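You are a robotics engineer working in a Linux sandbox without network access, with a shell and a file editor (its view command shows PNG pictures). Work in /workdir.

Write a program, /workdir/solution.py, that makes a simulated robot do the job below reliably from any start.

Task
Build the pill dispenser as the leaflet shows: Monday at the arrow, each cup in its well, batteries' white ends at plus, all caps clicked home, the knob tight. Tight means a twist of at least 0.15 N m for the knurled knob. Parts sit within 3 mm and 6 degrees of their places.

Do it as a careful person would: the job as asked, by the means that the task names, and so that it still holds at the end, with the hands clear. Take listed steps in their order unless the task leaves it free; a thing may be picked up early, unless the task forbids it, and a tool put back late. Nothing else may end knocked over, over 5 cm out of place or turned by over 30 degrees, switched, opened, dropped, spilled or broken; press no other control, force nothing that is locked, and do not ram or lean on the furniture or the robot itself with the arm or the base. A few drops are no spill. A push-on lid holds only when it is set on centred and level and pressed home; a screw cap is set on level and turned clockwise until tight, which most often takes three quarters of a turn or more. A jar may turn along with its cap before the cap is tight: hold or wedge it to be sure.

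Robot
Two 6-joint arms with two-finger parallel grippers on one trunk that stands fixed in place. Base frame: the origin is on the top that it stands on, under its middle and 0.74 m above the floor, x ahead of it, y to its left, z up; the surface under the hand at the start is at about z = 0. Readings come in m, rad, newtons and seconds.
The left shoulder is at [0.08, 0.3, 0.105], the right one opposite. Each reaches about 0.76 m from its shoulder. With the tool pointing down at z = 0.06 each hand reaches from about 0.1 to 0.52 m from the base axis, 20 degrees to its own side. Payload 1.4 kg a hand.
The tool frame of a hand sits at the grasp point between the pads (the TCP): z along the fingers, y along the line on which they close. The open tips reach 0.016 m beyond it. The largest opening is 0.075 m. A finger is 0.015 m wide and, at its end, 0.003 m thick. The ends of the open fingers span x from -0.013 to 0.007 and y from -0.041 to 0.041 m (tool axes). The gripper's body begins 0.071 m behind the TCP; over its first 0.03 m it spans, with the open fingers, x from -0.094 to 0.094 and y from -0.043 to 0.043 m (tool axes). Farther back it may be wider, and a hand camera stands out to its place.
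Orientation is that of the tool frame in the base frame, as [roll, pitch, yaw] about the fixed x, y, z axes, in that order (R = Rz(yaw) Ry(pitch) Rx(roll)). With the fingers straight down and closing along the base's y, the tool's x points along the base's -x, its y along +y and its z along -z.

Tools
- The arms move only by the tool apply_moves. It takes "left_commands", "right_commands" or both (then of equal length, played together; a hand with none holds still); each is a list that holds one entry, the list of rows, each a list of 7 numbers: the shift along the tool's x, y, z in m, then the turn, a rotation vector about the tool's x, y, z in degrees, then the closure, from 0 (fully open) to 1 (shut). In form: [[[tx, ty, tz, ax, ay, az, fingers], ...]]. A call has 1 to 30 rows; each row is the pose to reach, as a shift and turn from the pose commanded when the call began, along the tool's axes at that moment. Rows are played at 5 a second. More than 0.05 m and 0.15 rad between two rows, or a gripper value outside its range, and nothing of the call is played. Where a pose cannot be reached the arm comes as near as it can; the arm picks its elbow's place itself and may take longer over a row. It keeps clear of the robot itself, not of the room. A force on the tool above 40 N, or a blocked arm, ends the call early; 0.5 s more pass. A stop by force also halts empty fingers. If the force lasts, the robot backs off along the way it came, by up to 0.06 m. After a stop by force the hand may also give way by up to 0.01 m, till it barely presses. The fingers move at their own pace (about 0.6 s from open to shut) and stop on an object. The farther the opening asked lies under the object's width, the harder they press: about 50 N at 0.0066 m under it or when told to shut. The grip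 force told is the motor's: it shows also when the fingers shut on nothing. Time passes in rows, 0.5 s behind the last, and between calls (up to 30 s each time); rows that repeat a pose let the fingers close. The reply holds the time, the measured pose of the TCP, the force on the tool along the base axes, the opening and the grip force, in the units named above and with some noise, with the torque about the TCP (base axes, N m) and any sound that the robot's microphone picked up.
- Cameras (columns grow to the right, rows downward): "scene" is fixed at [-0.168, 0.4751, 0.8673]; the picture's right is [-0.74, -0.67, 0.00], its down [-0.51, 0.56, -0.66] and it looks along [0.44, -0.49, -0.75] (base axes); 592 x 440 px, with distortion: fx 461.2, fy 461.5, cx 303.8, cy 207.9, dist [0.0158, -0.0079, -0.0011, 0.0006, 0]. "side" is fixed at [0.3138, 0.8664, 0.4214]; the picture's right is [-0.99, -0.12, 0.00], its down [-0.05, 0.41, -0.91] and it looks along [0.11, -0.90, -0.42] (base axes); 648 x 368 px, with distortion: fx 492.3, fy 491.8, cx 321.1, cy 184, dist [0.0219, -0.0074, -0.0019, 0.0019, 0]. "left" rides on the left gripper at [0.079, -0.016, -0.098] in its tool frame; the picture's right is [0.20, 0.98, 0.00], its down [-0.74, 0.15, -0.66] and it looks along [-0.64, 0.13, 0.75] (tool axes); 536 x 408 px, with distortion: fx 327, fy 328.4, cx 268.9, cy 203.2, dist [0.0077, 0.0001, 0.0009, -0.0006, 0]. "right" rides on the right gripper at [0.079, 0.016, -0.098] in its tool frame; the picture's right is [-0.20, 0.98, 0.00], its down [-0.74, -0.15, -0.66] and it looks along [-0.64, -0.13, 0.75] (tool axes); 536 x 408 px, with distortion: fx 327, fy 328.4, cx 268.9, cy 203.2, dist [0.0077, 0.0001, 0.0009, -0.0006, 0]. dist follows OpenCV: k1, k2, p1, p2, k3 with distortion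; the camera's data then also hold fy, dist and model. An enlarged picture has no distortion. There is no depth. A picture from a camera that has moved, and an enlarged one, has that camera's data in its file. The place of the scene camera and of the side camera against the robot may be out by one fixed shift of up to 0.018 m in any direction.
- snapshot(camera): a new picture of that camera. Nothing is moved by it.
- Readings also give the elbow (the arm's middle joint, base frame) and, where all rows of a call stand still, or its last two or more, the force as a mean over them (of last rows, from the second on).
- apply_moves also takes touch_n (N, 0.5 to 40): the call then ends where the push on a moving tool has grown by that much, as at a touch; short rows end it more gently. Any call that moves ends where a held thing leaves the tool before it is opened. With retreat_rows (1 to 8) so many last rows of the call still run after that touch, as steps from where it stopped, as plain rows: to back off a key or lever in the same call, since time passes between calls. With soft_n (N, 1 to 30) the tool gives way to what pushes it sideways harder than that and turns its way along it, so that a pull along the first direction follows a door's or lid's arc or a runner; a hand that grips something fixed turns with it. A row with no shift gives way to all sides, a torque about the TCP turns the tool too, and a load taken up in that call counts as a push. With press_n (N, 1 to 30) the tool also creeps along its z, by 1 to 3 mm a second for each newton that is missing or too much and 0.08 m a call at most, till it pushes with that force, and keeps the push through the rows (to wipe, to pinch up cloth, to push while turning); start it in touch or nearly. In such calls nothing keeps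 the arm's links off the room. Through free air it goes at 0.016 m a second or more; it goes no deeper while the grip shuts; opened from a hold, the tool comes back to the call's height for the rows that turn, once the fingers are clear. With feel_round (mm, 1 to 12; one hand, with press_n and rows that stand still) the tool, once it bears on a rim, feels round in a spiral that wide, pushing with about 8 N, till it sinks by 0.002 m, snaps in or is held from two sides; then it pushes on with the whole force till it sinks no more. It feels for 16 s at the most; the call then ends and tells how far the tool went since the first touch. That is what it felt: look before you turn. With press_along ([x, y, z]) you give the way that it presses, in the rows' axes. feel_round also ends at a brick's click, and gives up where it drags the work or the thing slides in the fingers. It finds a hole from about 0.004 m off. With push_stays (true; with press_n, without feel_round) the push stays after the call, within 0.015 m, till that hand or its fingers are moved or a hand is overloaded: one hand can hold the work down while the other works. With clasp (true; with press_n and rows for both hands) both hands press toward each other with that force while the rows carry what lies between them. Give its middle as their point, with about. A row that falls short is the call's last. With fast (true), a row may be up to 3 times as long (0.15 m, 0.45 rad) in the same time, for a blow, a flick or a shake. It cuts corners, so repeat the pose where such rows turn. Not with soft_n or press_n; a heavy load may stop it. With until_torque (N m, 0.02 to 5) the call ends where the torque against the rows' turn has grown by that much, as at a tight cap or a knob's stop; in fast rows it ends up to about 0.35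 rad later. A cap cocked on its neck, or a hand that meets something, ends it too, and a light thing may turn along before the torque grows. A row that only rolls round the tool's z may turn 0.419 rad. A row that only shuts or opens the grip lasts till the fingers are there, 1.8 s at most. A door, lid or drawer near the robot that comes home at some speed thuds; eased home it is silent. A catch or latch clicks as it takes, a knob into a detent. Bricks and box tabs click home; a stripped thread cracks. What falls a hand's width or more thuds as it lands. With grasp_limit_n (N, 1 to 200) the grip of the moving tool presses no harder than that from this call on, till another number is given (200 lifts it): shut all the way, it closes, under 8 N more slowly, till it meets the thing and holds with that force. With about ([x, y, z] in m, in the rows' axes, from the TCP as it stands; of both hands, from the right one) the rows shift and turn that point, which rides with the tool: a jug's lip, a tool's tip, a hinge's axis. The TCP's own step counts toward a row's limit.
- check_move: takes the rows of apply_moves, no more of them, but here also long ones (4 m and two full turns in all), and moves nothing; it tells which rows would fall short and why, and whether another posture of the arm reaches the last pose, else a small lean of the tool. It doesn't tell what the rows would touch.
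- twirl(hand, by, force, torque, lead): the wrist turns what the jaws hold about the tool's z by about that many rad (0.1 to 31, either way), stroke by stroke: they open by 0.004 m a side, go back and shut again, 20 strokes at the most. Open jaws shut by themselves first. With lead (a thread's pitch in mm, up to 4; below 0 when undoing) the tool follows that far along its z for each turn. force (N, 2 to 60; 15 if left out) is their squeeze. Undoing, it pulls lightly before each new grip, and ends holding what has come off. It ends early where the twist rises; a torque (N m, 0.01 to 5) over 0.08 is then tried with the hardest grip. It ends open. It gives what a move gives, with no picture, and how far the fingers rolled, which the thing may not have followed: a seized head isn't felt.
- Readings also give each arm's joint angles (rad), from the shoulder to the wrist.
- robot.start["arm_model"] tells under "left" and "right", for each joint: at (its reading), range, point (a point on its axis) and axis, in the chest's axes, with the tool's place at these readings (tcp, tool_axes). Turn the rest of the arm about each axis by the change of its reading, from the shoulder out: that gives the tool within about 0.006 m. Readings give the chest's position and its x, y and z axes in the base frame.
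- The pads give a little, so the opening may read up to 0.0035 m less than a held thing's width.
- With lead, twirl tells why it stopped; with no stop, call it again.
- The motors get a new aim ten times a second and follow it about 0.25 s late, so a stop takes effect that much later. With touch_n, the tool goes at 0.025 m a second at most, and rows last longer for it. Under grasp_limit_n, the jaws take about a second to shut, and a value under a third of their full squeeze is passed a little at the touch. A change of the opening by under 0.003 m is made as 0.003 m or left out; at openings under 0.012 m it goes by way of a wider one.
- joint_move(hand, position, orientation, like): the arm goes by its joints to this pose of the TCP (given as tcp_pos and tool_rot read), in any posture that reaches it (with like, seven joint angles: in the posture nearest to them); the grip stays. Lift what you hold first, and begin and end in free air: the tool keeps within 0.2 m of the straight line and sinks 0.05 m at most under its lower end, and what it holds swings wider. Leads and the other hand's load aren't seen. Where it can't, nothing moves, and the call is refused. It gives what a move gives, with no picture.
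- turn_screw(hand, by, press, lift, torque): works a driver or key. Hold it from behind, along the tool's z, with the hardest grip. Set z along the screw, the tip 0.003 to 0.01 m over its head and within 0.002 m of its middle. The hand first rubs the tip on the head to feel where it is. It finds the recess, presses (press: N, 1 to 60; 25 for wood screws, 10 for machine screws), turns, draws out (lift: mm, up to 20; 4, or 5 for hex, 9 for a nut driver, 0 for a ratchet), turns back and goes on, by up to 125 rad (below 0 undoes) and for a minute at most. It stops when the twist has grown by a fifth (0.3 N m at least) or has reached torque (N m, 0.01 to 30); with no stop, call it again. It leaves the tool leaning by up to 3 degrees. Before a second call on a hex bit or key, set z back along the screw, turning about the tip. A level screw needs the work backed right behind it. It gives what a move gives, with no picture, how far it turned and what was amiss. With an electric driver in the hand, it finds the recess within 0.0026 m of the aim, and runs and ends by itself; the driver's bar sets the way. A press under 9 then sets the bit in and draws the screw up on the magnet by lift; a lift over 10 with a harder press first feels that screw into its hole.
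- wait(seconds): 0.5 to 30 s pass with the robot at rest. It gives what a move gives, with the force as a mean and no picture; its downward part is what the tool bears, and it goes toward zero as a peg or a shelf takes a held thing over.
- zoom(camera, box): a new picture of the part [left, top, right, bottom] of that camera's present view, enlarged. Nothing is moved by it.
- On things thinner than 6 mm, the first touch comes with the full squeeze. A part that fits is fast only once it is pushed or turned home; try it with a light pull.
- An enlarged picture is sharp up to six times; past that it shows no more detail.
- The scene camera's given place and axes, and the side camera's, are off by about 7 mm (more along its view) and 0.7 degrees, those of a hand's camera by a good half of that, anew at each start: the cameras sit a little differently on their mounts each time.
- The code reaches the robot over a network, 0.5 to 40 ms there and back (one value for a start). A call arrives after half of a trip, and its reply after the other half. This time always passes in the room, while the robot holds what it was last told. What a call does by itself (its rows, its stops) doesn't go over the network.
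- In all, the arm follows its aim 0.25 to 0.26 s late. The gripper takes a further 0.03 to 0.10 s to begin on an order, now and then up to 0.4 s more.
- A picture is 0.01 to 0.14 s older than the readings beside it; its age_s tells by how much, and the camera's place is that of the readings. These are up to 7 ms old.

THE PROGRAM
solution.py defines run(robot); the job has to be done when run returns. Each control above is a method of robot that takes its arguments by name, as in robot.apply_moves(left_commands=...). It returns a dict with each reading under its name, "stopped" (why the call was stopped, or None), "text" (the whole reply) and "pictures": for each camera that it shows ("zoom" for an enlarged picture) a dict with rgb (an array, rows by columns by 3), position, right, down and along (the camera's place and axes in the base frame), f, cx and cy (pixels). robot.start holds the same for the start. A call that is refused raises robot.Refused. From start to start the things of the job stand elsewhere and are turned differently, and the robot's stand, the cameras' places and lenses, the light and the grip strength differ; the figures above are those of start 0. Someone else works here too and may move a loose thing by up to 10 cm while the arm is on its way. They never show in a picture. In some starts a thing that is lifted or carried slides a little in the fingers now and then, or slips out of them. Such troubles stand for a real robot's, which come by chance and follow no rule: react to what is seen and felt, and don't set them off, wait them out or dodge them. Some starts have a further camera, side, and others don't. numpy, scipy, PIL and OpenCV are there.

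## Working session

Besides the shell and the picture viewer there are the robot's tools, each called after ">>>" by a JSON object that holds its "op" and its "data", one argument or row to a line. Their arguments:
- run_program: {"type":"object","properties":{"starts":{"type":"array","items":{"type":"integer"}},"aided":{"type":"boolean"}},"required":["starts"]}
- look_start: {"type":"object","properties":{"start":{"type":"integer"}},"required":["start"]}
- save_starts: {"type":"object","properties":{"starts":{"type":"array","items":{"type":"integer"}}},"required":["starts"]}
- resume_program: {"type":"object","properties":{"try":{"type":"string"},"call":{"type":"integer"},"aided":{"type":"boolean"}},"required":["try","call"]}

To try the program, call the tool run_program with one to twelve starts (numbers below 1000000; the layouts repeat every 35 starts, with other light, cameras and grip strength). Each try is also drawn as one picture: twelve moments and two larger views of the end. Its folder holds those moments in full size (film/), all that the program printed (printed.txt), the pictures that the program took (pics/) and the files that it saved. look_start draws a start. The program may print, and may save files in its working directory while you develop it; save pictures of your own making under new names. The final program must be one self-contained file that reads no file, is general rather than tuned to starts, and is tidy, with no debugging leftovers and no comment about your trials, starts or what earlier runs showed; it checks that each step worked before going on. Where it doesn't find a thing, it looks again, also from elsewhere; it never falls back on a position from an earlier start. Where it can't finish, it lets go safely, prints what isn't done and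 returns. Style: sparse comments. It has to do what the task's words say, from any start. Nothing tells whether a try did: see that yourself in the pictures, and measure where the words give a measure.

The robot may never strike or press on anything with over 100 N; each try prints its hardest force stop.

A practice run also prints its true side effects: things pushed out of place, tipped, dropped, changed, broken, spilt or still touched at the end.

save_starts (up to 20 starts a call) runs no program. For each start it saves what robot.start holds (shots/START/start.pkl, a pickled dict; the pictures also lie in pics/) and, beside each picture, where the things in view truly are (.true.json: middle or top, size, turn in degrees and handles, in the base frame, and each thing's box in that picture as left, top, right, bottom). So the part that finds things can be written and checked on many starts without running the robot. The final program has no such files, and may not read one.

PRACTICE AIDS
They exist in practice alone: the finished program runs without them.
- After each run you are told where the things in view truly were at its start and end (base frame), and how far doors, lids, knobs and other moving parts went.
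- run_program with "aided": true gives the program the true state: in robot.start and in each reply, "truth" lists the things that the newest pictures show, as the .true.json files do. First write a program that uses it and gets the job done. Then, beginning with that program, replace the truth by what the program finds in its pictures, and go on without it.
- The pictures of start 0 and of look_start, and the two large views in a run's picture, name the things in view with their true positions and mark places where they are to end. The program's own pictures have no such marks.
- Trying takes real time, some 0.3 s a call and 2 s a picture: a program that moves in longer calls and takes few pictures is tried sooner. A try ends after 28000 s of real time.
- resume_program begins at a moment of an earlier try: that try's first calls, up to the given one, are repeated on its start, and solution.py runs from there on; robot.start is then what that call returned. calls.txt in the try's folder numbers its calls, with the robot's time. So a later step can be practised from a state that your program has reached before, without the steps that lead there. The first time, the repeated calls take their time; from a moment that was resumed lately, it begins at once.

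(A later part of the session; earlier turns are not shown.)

View /workdir/v/a.png

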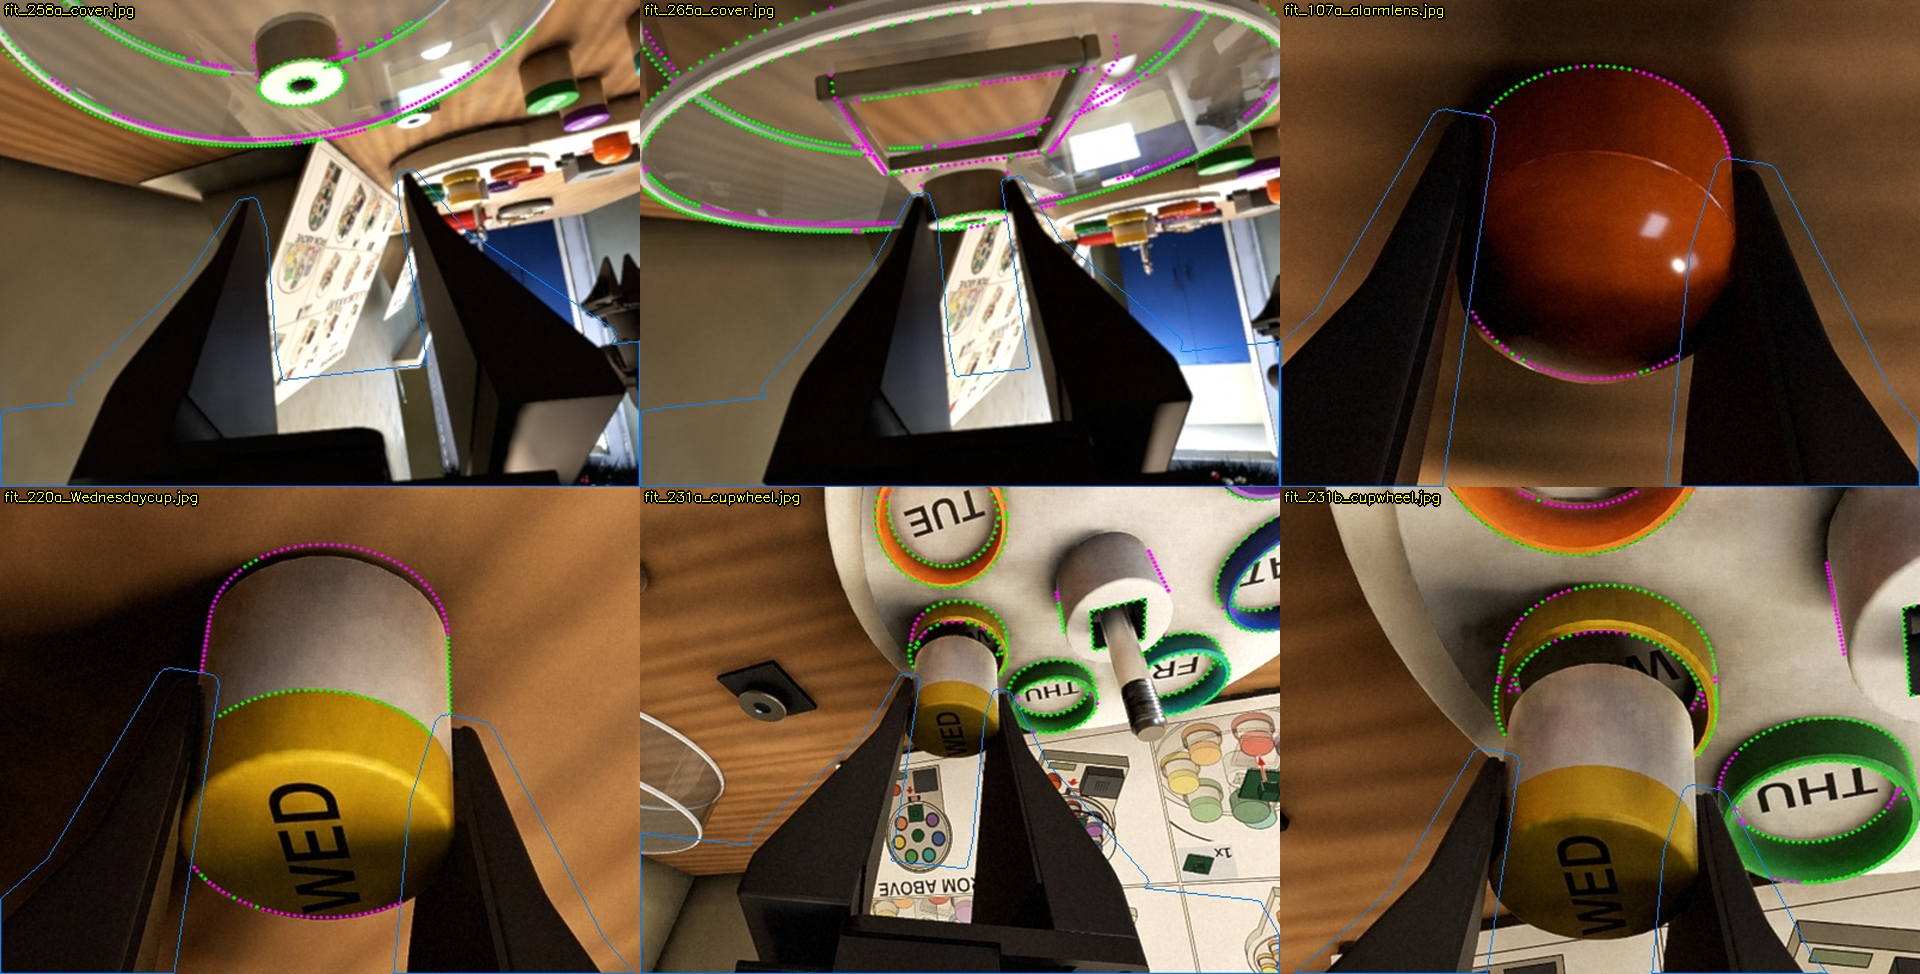

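```bash
cd /workdir; ls; ls src dev; wc -l src/* dev/*; cat src/10_geom.py src/20_solids.py src/30_parts.py
```

```text
dev
pics
runs
shots
solution.py
src
start0
v
dev:
Pbase.pkl
armerr.pkl
ba0.py
base0.py
basemodel.py
baseviews.pkl
build.sh
e1.py
e2.py
e3.py
e4.py
hooks.py
k0.py
lay.py
lib.py
mont.py
plan_test.py
src_old
t.py
t1.py
t2.py
trace.py
truthmap.py
util.py
x1.py
x2.py
x3.py
x4.py
x5.py
x6.py

src:
10_geom.py
20_solids.py
30_parts.py
40_vision.py
50_arm.py
60_plan.py
70_watch.py
80_job.py
    108 src/10_geom.py
    151 src/20_solids.py
    133 src/30_parts.py
    210 src/40_vision.py
    220 src/50_arm.py
    226 src/60_plan.py
    105 src/70_watch.py
    118 src/80_job.py
      1 dev/Pbase.pkl
    184 dev/armerr.pkl
     49 dev/ba0.py
    114 dev/base0.py
     16 dev/basemodel.py
   7807 dev/baseviews.pkl
      2 dev/build.sh
     31 dev/e1.py
     35 dev/e2.py
     41 dev/e3.py
     21 dev/e4.py
     63 dev/hooks.py
     31 dev/k0.py
      9 dev/lay.py
     92 dev/lib.py
     14 dev/mont.py
     19 dev/plan_test.py
      0 dev/src_old
      5 dev/t.py
     34 dev/t1.py
     38 dev/t2.py
     40 dev/trace.py
     18 dev/truthmap.py
     25 dev/util.py
     17 dev/x1.py
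    114 dev/x2.py
     32 dev/x3.py
     25 dev/x4.py
     20 dev/x5.py
     18 dev/x6.py
  10186 total
"""Builds the weekly pill dispenser in the order of its leaflet.

Every part has a small solid model. The hand cameras fit these models to the edges in their pictures, so that a held
part is steered against its seat as one camera sees both, whatever the error of the arm's own readings.
"""
import copy
import itertools
from functools import partial

import cv2
import numpy as np
from scipy.optimize import least_squares
from scipy.sparse.csgraph import shortest_path
from scipy.spatial import ConvexHull
from scipy.spatial.transform import Rotation

MM, DEG = 0.001, np.pi / 180
EYE = np.eye(3)
UP = np.array([0.0, 0.0, 1.0])


class Trouble(Exception):
    """A step did not go as meant."""


# ---------------------------------------------------------------- geometry (on single poses or stacks of them)

def about_axis(axis, angle):
    R, i, j = np.zeros(np.shape(angle) + (3, 3)), (axis + 1) % 3, (axis + 2) % 3
    R[..., axis, axis] = 1
    R[..., i, i] = R[..., j, j] = np.cos(angle)
    R[..., j, i], R[..., i, j] = np.sin(angle), -np.sin(angle)
    return R


rx, ry, rz = (partial(about_axis, axis) for axis in range(3))


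def vector(*parts):
    return np.stack(np.broadcast_arrays(*parts), -1).astype(float)


def frame(R=EYE, p=(0, 0, 0)):
    T = np.zeros(np.broadcast_shapes(np.shape(R)[:-2], np.shape(p)[:-1]) + (4, 4))
    T[..., :3, :3], T[..., :3, 3], T[..., 3, 3] = R, p, 1
    return T


def shift(x=0.0, y=0.0, z=0.0):
    return frame(EYE, vector(x, y, z))


def flat(x, y, yaw=0.0, z=0.0):
    return frame(rz(yaw), vector(x, y, z))


def inv(T):
    R = T[..., :3, :3].swapaxes(-1, -2)
    return frame(R, -(R @ T[..., :3, 3:])[..., 0])


def apply(T, points):
    stacked = T.ndim > 2 and np.ndim(points) > 1
    return points @ T[..., :3, :3].swapaxes(-1, -2) + (T[..., None, :3, 3] if stacked else T[..., :3, 3])


def norm(v):
    return np.sqrt(np.square(v).sum(-1))


def unit(v):
    return v / np.maximum(norm(v), 1e-12)[..., None]


def wrap(angle, period=2 * np.pi):
    return (angle + period / 2) % period - period / 2


def yaw_of(T):
    return np.arctan2(T[..., 1, 0] - T[..., 0, 1], T[..., 0, 0] + T[..., 1, 1])


def lean_of(T):
    return np.arccos(np.clip(T[..., 2, 2], -1, 1))


def levelled(T, z=0.0):
    return flat(T[0, 3], T[1, 3], yaw_of(T), z)


def nudged(T, step):
    """T after a shift step[:3] and a turn step[3:] about its origin, both in the outer axes."""
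    return frame(Rotation.from_rotvec(step[..., 3:]).as_matrix() @ T[..., :3, :3], T[..., :3, 3] + step[..., :3])


def between(A, B):
    """The step that nudges A onto B."""
    turn = Rotation.from_matrix(B[..., :3, :3] @ A[..., :3, :3].swapaxes(-1, -2)).as_rotvec()
    return np.concatenate([B[..., :3, 3] - A[..., :3, 3], turn], -1)


def leeway(T, pivot, mm, degrees):
    """The covariance of a pose T that may shift along, and turn about, the axes of `pivot` by so much."""
    R, lever = pivot[:3, :3], np.cross(EYE, pivot[:3, 3] - T[:3, 3])
    modes = np.block([[R, lever @ R], [0 * R, R]]) * np.r_[np.multiply(mm, MM), np.multiply(degrees, DEG)]
    return modes @ modes.T


# ---------------------------------------------------------------- solids

class Solid:
    """A convex prism, a cylinder or a tube along the z of its own frame, sized in mm. Without a colour it is clear."""

    def __init__(self, z, colour, outline=None, radius=0.0, bore=0.0, at=(0, 0), R=EYE, fillet=0.0, edges='sfc'):
        self.z = np.array(z, float) * MM
        self.colour = None if colour is None else np.array(colour, float)
        self.radius, self.bore, self.fillet = radius * MM, bore * MM, fillet * MM
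        self.T = frame(R, np.r_[at, 0][:3] * MM)
        self.edges = edges  # which to look for: s silhouettes, f the foot's rim, c creases
        self.outline = None if outline is None else np.array(outline, float) * MM
        if outline is not None:
            self.sides = np.roll(self.outline, -1, 0) - self.outline
            self.normals = np.c_[unit(self.sides)[:, ::-1] * [1, -1], np.zeros(len(outline))]
            self.offsets = (self.normals[:, :2] * self.outline).sum(1)
        ring = self.radius * rz(np.arange(16) * np.pi / 8)[:, :2, 0] if outline is None else self.outline
        self.corners = np.concatenate([np.c_[ring, np.full(len(ring), height)] for height in self.z])
        self.reach = norm(ring).max()

    def distance(self, points):
        if self.outline is None:
            out = norm(points[..., :2])
            aside = np.maximum(out - self.radius, self.bore - out) if self.bore else out - self.radius
        else:
            aside = (points @ self.normals.T - self.offsets).max(-1)
        above = np.maximum(points[..., 2] - self.z[1], self.z[0] - points[..., 2])
        return np.where((aside > 0) & (above > 0), np.hypot(aside, above), np.maximum(aside, above))

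    def hit(self, eye, rays):
        """Where rays enter the solid (inf if never), and whether they enter by an end face."""
        with np.errstate(divide='ignore', invalid='ignore'):
            a, b = (self.z[:, None] - eye[2]) / rays[:, 2]
            face, leave = np.minimum(a, b), np.maximum(a, b)
            if self.outline is None:
                near, far = self.crossing(eye, rays, self.radius)
            else:
                slope = rays @ self.normals.T
                t = (self.offsets - self.normals @ eye) / slope
                near, far = np.where(slope < 0, t, -np.inf).max(1), np.where(slope >= 0, t, np.inf).min(1)
            enter = np.maximum(face, near)
            if self.bore:
                near, exit_ = self.crossing(eye, rays, self.bore)
                enter = np.where((near < enter) & (enter < exit_), exit_, enter)
            return np.where((enter < np.minimum(leave, far)) & (enter > 0), enter, np.inf), enter == face

    @staticmethod
    def crossing(eye, rays, radius):
        a, b = (rays[:, :2] ** 2).sum(1), rays[:, :2] @ eye[:2]
        root = np.sqrt(b * b - a * (eye[:2] @ eye[:2] - radius ** 2))
        return (-b - root) / a, (-b + root) / a

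    def rims(self, eye, spacing):
        """Points on the edges that face the eye: as if sharp, as rounded, and their directions."""
        pieces = []

        def add(points, along, one, other):
            pieces.append(np.stack(np.broadcast_arrays(points, along, one, other)))

        def line(a, b, one, other):
            n = int(norm(b - a) / spacing + 0.6)
            add(a + (np.arange(n)[:, None] + 0.5) / max(n, 1) * (b - a), unit(b - a), one, other)

        if self.outline is None:
            for radius, sign in ((self.radius, 1), (self.bore, -1)):
                n = max(int(2 * np.pi * radius / spacing), 8) if radius else 0
                a = (np.arange(n) + 0.3) * 2 * np.pi / max(n, 1)
                out = np.c_[np.cos(a), np.sin(a), 0 * a]
                for z, end in zip(self.z, (-UP, UP)):
                    add(out * radius + UP * z, np.cross(UP, out), end, out * sign)
        else:
            for k, (corner, side) in enumerate(zip(self.outline, self.sides)):
                for z, end in zip(self.z, (-UP, UP)):
                    line(np.r_[corner, z], np.r_[corner + side, z], end, self.normals[k])
                line(np.r_[corner, self.z[0]], np.r_[corner, self.z[1]], self.normals[k - 1], self.normals[k])
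        sharp, along, one, other = np.concatenate(pieces, 1)
        facing = ((eye - sharp) * one).sum(1) > 0, ((eye - sharp) * other).sum(1) > 0
        crease = facing[0] & facing[1]
        wanted = np.where(one[:, 2] < 0, 'f' in self.edges, 's' in self.edges)
        keep = (facing[0] != facing[1]) & wanted | crease & ('c' in self.edges) & (along[:, 2] == 0)
        outward = unit(np.cross(along, eye - sharp))
        outward *= np.sign((outward * (one + other)).sum(1))[:, None]
        outward[crease] = unit(one + other)[crease]
        found = [np.stack([sharp, sharp + self.fillet * (outward - one - other), along])[:, keep]]
        if self.outline is None and 's' in self.edges and norm(eye[:2]) > self.radius:
            pieces.clear()
            for sign in (-1, 1):
                a = np.arctan2(eye[1], eye[0]) + sign * np.arccos(self.radius / norm(eye[:2]))
                foot = self.radius * np.array([np.cos(a), np.sin(a), 0])
                line(foot + UP * (self.z[0] + self.fillet), foot + UP * (self.z[1] - self.fillet), UP, UP)
            found.append(np.concatenate(pieces, 1)[[0, 0, 1]])
        return np.concatenate(found, 1)


class Dome(Solid):
    """The upper half of an ellipsoid that stands on z[0]."""

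    def to_ball(self, eye):
        scale = np.array([self.radius, self.radius, np.ptp(self.z)])
        return (eye - UP * self.z[0]) / scale, scale

    def hit(self, eye, rays):
        eye, scale = self.to_ball(eye)
        a, b = ((rays / scale) ** 2).sum(1), rays / scale @ eye
        with np.errstate(invalid='ignore'):
            enter = (-b - np.sqrt(b * b - a * (eye @ eye - 1))) / a
            return np.where(enter > 0, enter, np.inf), enter < 0

    def rims(self, eye, spacing):
        eye, scale = self.to_ball(eye)
        across = unit(np.cross(eye, [0.6, 0.8, 0.0]))
        a = np.arange(0, 2 * np.pi, spacing / self.radius)[:, None]
        out = np.cos(a) * across + np.sin(a) * np.cross(unit(eye), across)
        points = (eye / (eye @ eye) + out * np.sqrt(max(1 - 1 / (eye @ eye), 0))) * scale + UP * self.z[0]
        return np.stack([points, points, unit(np.cross(eye, out) * scale)])[:, points[:, 2] > self.z[0]]


def box(x, y, z, colour, **more):
    a, b = (x[1] - x[0]) / 2, (y[1] - y[0]) / 2
    return Solid(z, colour, [(-a, -b), (a, -b), (a, b), (-a, b)], at=(np.mean(x), np.mean(y)), **more)


def block(at, size, z, colour, **more):
    return box(at[0] + np.array([-0.5, 0.5]) * size[0], at[1] + np.array([-0.5, 0.5]) * size[1], z, colour, **more)


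def disc(radius, z, colour, **more):
    return Solid(z, colour, radius=radius, **more)


def placed(solids, T):
    copies = [copy.copy(solid) for solid in solids]
    for solid in copies:
        solid.T = T @ solid.T
    return copies


def distance_to(solids, points, limit):
    """How far each point is from the nearest solid, up to a limit."""
    shape, points = points.shape[:-1], points.reshape(-1, 3)
    least = np.full(len(points), float(limit))
    x, y, z = np.ascontiguousarray(points.T)
    for solid in solids:
        corners = apply(solid.T, solid.corners)
        low, high = corners.min(0) - limit, corners.max(0) + limit
        near = np.flatnonzero((z < high[2]) & (y > low[1]) & (y < high[1]) & (x > low[0]) & (x < high[0]))
        if len(near):
            least[near] = np.minimum(least[near], solid.distance((points[near] - solid.T[:3, 3]) @ solid.T[:3, :3]))
    return least.reshape(shape)


# ---------------------------------------------------------------- the parts (mm, from the middle of each one's foot)

WOOD, WHITE, GREY, DARK, BLACK = (170, 115, 62), (235, 232, 222), (78, 78, 80), (50, 46, 44), (0, 0, 0)
RED, GREEN, BLUE, ORANGE, SILVER = (220, 45, 38), (45, 120, 80), (25, 85, 135), (225, 85, 10), (205, 205, 200)
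DAYS = {'Monday': (205, 35, 35), 'Tuesday': (240, 125, 20), 'Wednesday': (240, 210, 40), 'Thursday': (45, 160, 55),
        'Friday': (25, 160, 170), 'Saturday': (25, 70, 180), 'Sunday': (115, 50, 170)}
WELLS = {day: rz(2 * np.pi * k / 7)[:2, 0] * -56.1 for k, day in enumerate(DAYS)}
DECK = 28


def base_model():
    top = lambda height: (DECK, DECK + height)
    solids = [disc(92, (0, DECK), WHITE, fillet=3, edges='s'),
              box((-172, 0), (-77.8, 77.8), (0, DECK), WHITE, fillet=3, edges='s'),
              box((-161, -111), (9.6, 62.4), top(2.1), DARK, edges='sf'),
              box((-165.4, -148.6), (-64.9, -15.1), top(0.2), (180, 188, 140)),
              Solid(top(0.2), RED, [(-106.5, -9), (-117.9, 1.7), (-117.9, -19.7)]),
              box((-125.7, -117.9), (-12.7, -5.3), top(0.2), RED),
              disc(10.3, top(6.1), GREY, at=(-122, -50), edges='sf'),
              disc(2.7, top(12.9), WHITE, at=(-122, -50), fillet=2, edges='s'),
              disc(19.9, top(1.4), (120, 118, 115), edges='sf'),
              block((0, 0), (13.8, 13.8), top(19.2), GREY, edges='sf'),
              disc(4, (DECK, 85), (205, 195, 175), edges=''),
              disc(4, (85, 99.5), GREY, fillet=1, edges='s')]
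    solids += [block((-136, y), (50, 2.5), top(14.5), GREY, edges='sf') for y in (8.4, 63.6)]
    solids += [block((-95.1, y), (11.7, 5.7), top(7.1), GREY, edges='sf') for y in (-13.8, 13.8)]
    solids += [block((x, y), (2.8, 5.5), top(9.1), (110, 105, 102), edges='s')
               for x in (-159.6, -141.4, -130.6, -112.4) for y in (17, 55)]
    return solids


def wheel_model():
    solids = [disc(80, (0, 4.2), WHITE, edges='s'), disc(15.2, (4.2, 30), WHITE, edges='s'),
              block((0, 0), (14.8, 14.8), (29.9, 30.05), DARK, edges='sf')]
    return solids + [disc(18.7, (4.2, 13.2), DAYS[day], bore=16.6, at=at, edges='sf') for day, at in WELLS.items()]


def cover_model():
    solids = [disc(87, (41.3, 44.8), SILVER, bore=85.3, fillet=0.6, edges='sf'),
              disc(87, (0, 3.7), SILVER, bore=85.3, fillet=0.6, edges='sf'),
              disc(14.7, (42, 58), WHITE, fillet=0.4, edges='sc'), disc(4.7, (57.9, 58.05), (120, 110, 100), edges='sf'),
              box((-99.5, -86.5), (-9.5, 9.5), (0, 6.2), RED, edges='sf'), disc(86.5, (0, 44.5), None, edges='')]
    for s in (-19.65, 19.65):
        solids += [block((-55.8, s), (41.6, 2.3), (44.5, 48.3), WHITE, edges='s'),
                   block((-55.8 + s, 0), (2.3, 37), (44.5, 48.3), WHITE, edges='s')]
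    return solids


def finger_model(gap):
    """The faces of the fingers that the hand's camera sees, in the tool frame."""
    solids, inner = [], gap / MM / 2
    back = ry(-2.6 * DEG) @ np.array([[0, 0, 1], [1, 0, 0], [0, 1, 0]])
    for s in (1, -1):
        solids.append(Solid(sorted((-s * inner, -s * (inner + 1))), BLACK, [(5.1, 16), (-5, 16), (-35.4, -25), (7.3, -25)],
                            R=rx(np.pi / 2), edges='sf'))
        for (z0, t0), (z1, t1) in (((0, 3.2), (-27.7, 7.2)), ((-27.7, 7.2), (-56, 17.7))):
            outline = [(s * inner, z0), (s * inner, z1), (s * (inner + t1), z1), (s * (inner + t0), z0)][::s]
            solids.append(Solid((-1, 0), BLACK, outline, at=(5.1, 0, 16), R=back, edges='sf'))
    return solids


LEAFLET = [Solid((-213, 213), WHITE, [(0, 0), (190, 0), (151, 267)], R=rx(np.pi / 2), edges='sf')]
BENCH = LEAFLET + [box((205, 400), (-900, 1500), (0, 900), None), box((-520, 400), (-900, -550), (0, 900), None),
                   box((-200, 30), (495, 700), (0, 40), None), box((-340, -200), (510, 700), (0, 40), None),
                   box((-450, 0), (700, 1500), (0, 70), None), box((0, 400), (660, 1500), (0, 300), None)]
MOUNTINGS = [disc(62, (0, 70), None, at=(-10, 0)), disc(32, (0, 900), None, at=(-10, 0))]
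MOUNTINGS += [solid for y in (-300, 300) for solid in (block((60, y), (76, 204), (0, 4), None),
                                                       disc(48, (0, 145), None, at=(60, y)))]


class Part:
    """A thing of the job, with how it is gripped and where it belongs.

    width, tip, squeeze: the grip's width, the fingertips' height on the part and the grip's force.
    ways: the number of yaws that the grip may have (0: any); turns: the same for the part in its seat.
    seat: its place on its host; entry: how far above that it first meets the host;
    proud: how far above it the part may come to rest before it is pushed or screwed home.
    """

    def __init__(self, name, solids, width=0.0, tip=0.0, squeeze=25.0, ways=0, turns=0, host=None, seat=(0, 0, 0),
                 entry=0.0, proud=0.0, snaps=False):
        self.name, self.solids, self.host, self.snaps = name, solids, host, snaps
        self.width, self.tip, self.squeeze, self.ways, self.turns = width * MM, tip * MM, squeeze, ways, turns
        self.seat, self.entry, self.proud = shift(*np.multiply(seat, MM)), entry * MM, proud * MM
        self.corners = np.concatenate([apply(solid.T, solid.corners) for solid in solids])
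        self.radius, self.height = norm(self.corners[:, :2]).max(), self.corners[:, 2].max()
        self.balls = self.filling()
        self.place = None  # its pose on the table, or on its host once it is home
        self.home = False

    @property
    def pose(self):
        return self.host.pose @ self.place if self.home else self.place

    def filling(self):
        """Balls (x, y, z, radius) that fill the part, for keeping it clear of things."""
        sides = ConvexHull(self.corners[:, :2]).equations
        r = min(max(self.height / 2, 5 * MM), 14 * MM)
        a = np.arange(-8, 9) * 1.3 * r
        balls = vector(*np.meshgrid(a, a, np.unique([r, max(self.height - r, r)])), r).reshape(-1, 4)
        return balls[(balls[:, :2] @ sides[:, :2].T + sides[:, 2]).max(1) < -0.3 * r]

    def hull(self, T, margin):
        return apply(T, np.concatenate([self.corners + step for step in np.r_[EYE, -EYE] * margin]))


def leaflet_steps():
    """The base and the parts in the leaflet's order."""
    base = Part('base', base_model(), turns=1)
    lying = dict(R=rx(np.pi / 2), at=(0, 0, 7), fillet=0.4, edges='sf')
    cell = [disc(7, (-25, 8.7), BLUE, **lying), disc(7, (8.7, 23.8), WHITE, **lying)]
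    lens = [disc(14.5, (0, 14), ORANGE, edges='sf'), Dome((14, 24.5), ORANGE, radius=14.3)]
    hatch = [block((0, 0), (56.4, 64), (0, 20.5), (140, 140, 138), fillet=0.3, edges='sfc')]
    parts = [Part('battery', cell, 14, 2, 30, ways=2, turns=1, host=base, seat=(x, 36, DECK + 2.1), entry=12.4, proud=5,
                  snaps=True) for x in (-121.5, -150.5)]
    wheel = Part('cup wheel', wheel_model(), 30.4, 12, 30, turns=1, host=base, seat=(0, 0, DECK + 1.4), entry=17.8)
    parts += [Part('alarm lens', lens, 29, 3.5, host=base, seat=(-122, -50, DECK), entry=7, proud=1, snaps=True),
              Part('battery hatch', hatch, 56.4, 6, ways=2, turns=2, host=base, seat=(-136, 36, DECK), entry=16, proud=3,
                   snaps=True), wheel]
    for day in ('Wednesday', 'Tuesday', 'Monday', 'Sunday', 'Saturday', 'Friday', 'Thursday'):
        cup = [disc(15, (23, 32), DAYS[day], fillet=0.7, edges='sf'), disc(15, (0, 23), (215, 200, 185), edges='sf')]
        parts.append(Part(day + ' cup', cup, 30, 16, 14, host=wheel, seat=(*WELLS[day], 4.2), entry=9))
    cover = Part('cover', cover_model(), 29.4, 46.5, 35, turns=1, host=base, seat=(0, 0, DECK), entry=29.5)
    lid = [block((0, 0), (42, 42), (6, 8.8), GREEN, fillet=0.4, edges='sc'), block((0, 0), (36, 36), (0, 6), GREEN, edges=''),
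           block((0, 0), (13.4, 13.4), (8.8, 23), GREEN, fillet=1, edges='s')]
    parts += [cover,
              Part('washer', [disc(13, (0, 2), SILVER, bore=5, edges='sf')], 26, -2, 14, host=base, seat=(0, 0, DECK + 58),
                   entry=13.5, proud=2),
              Part('knob', [disc(17, (0, 19.5), GREEN, fillet=0.3, edges='sfc')], 34, 5, host=base,
                   seat=(0, 0, DECK + 60), entry=11.5, proud=11.5),
              Part('window lid', lid, 13.4, 11, 30, ways=4, turns=4, host=cover, seat=(-55.8, 0, 42.3), entry=6, proud=3,
                   snaps=True)]
    return base, partswc: dev/src_old: Is a directory
```

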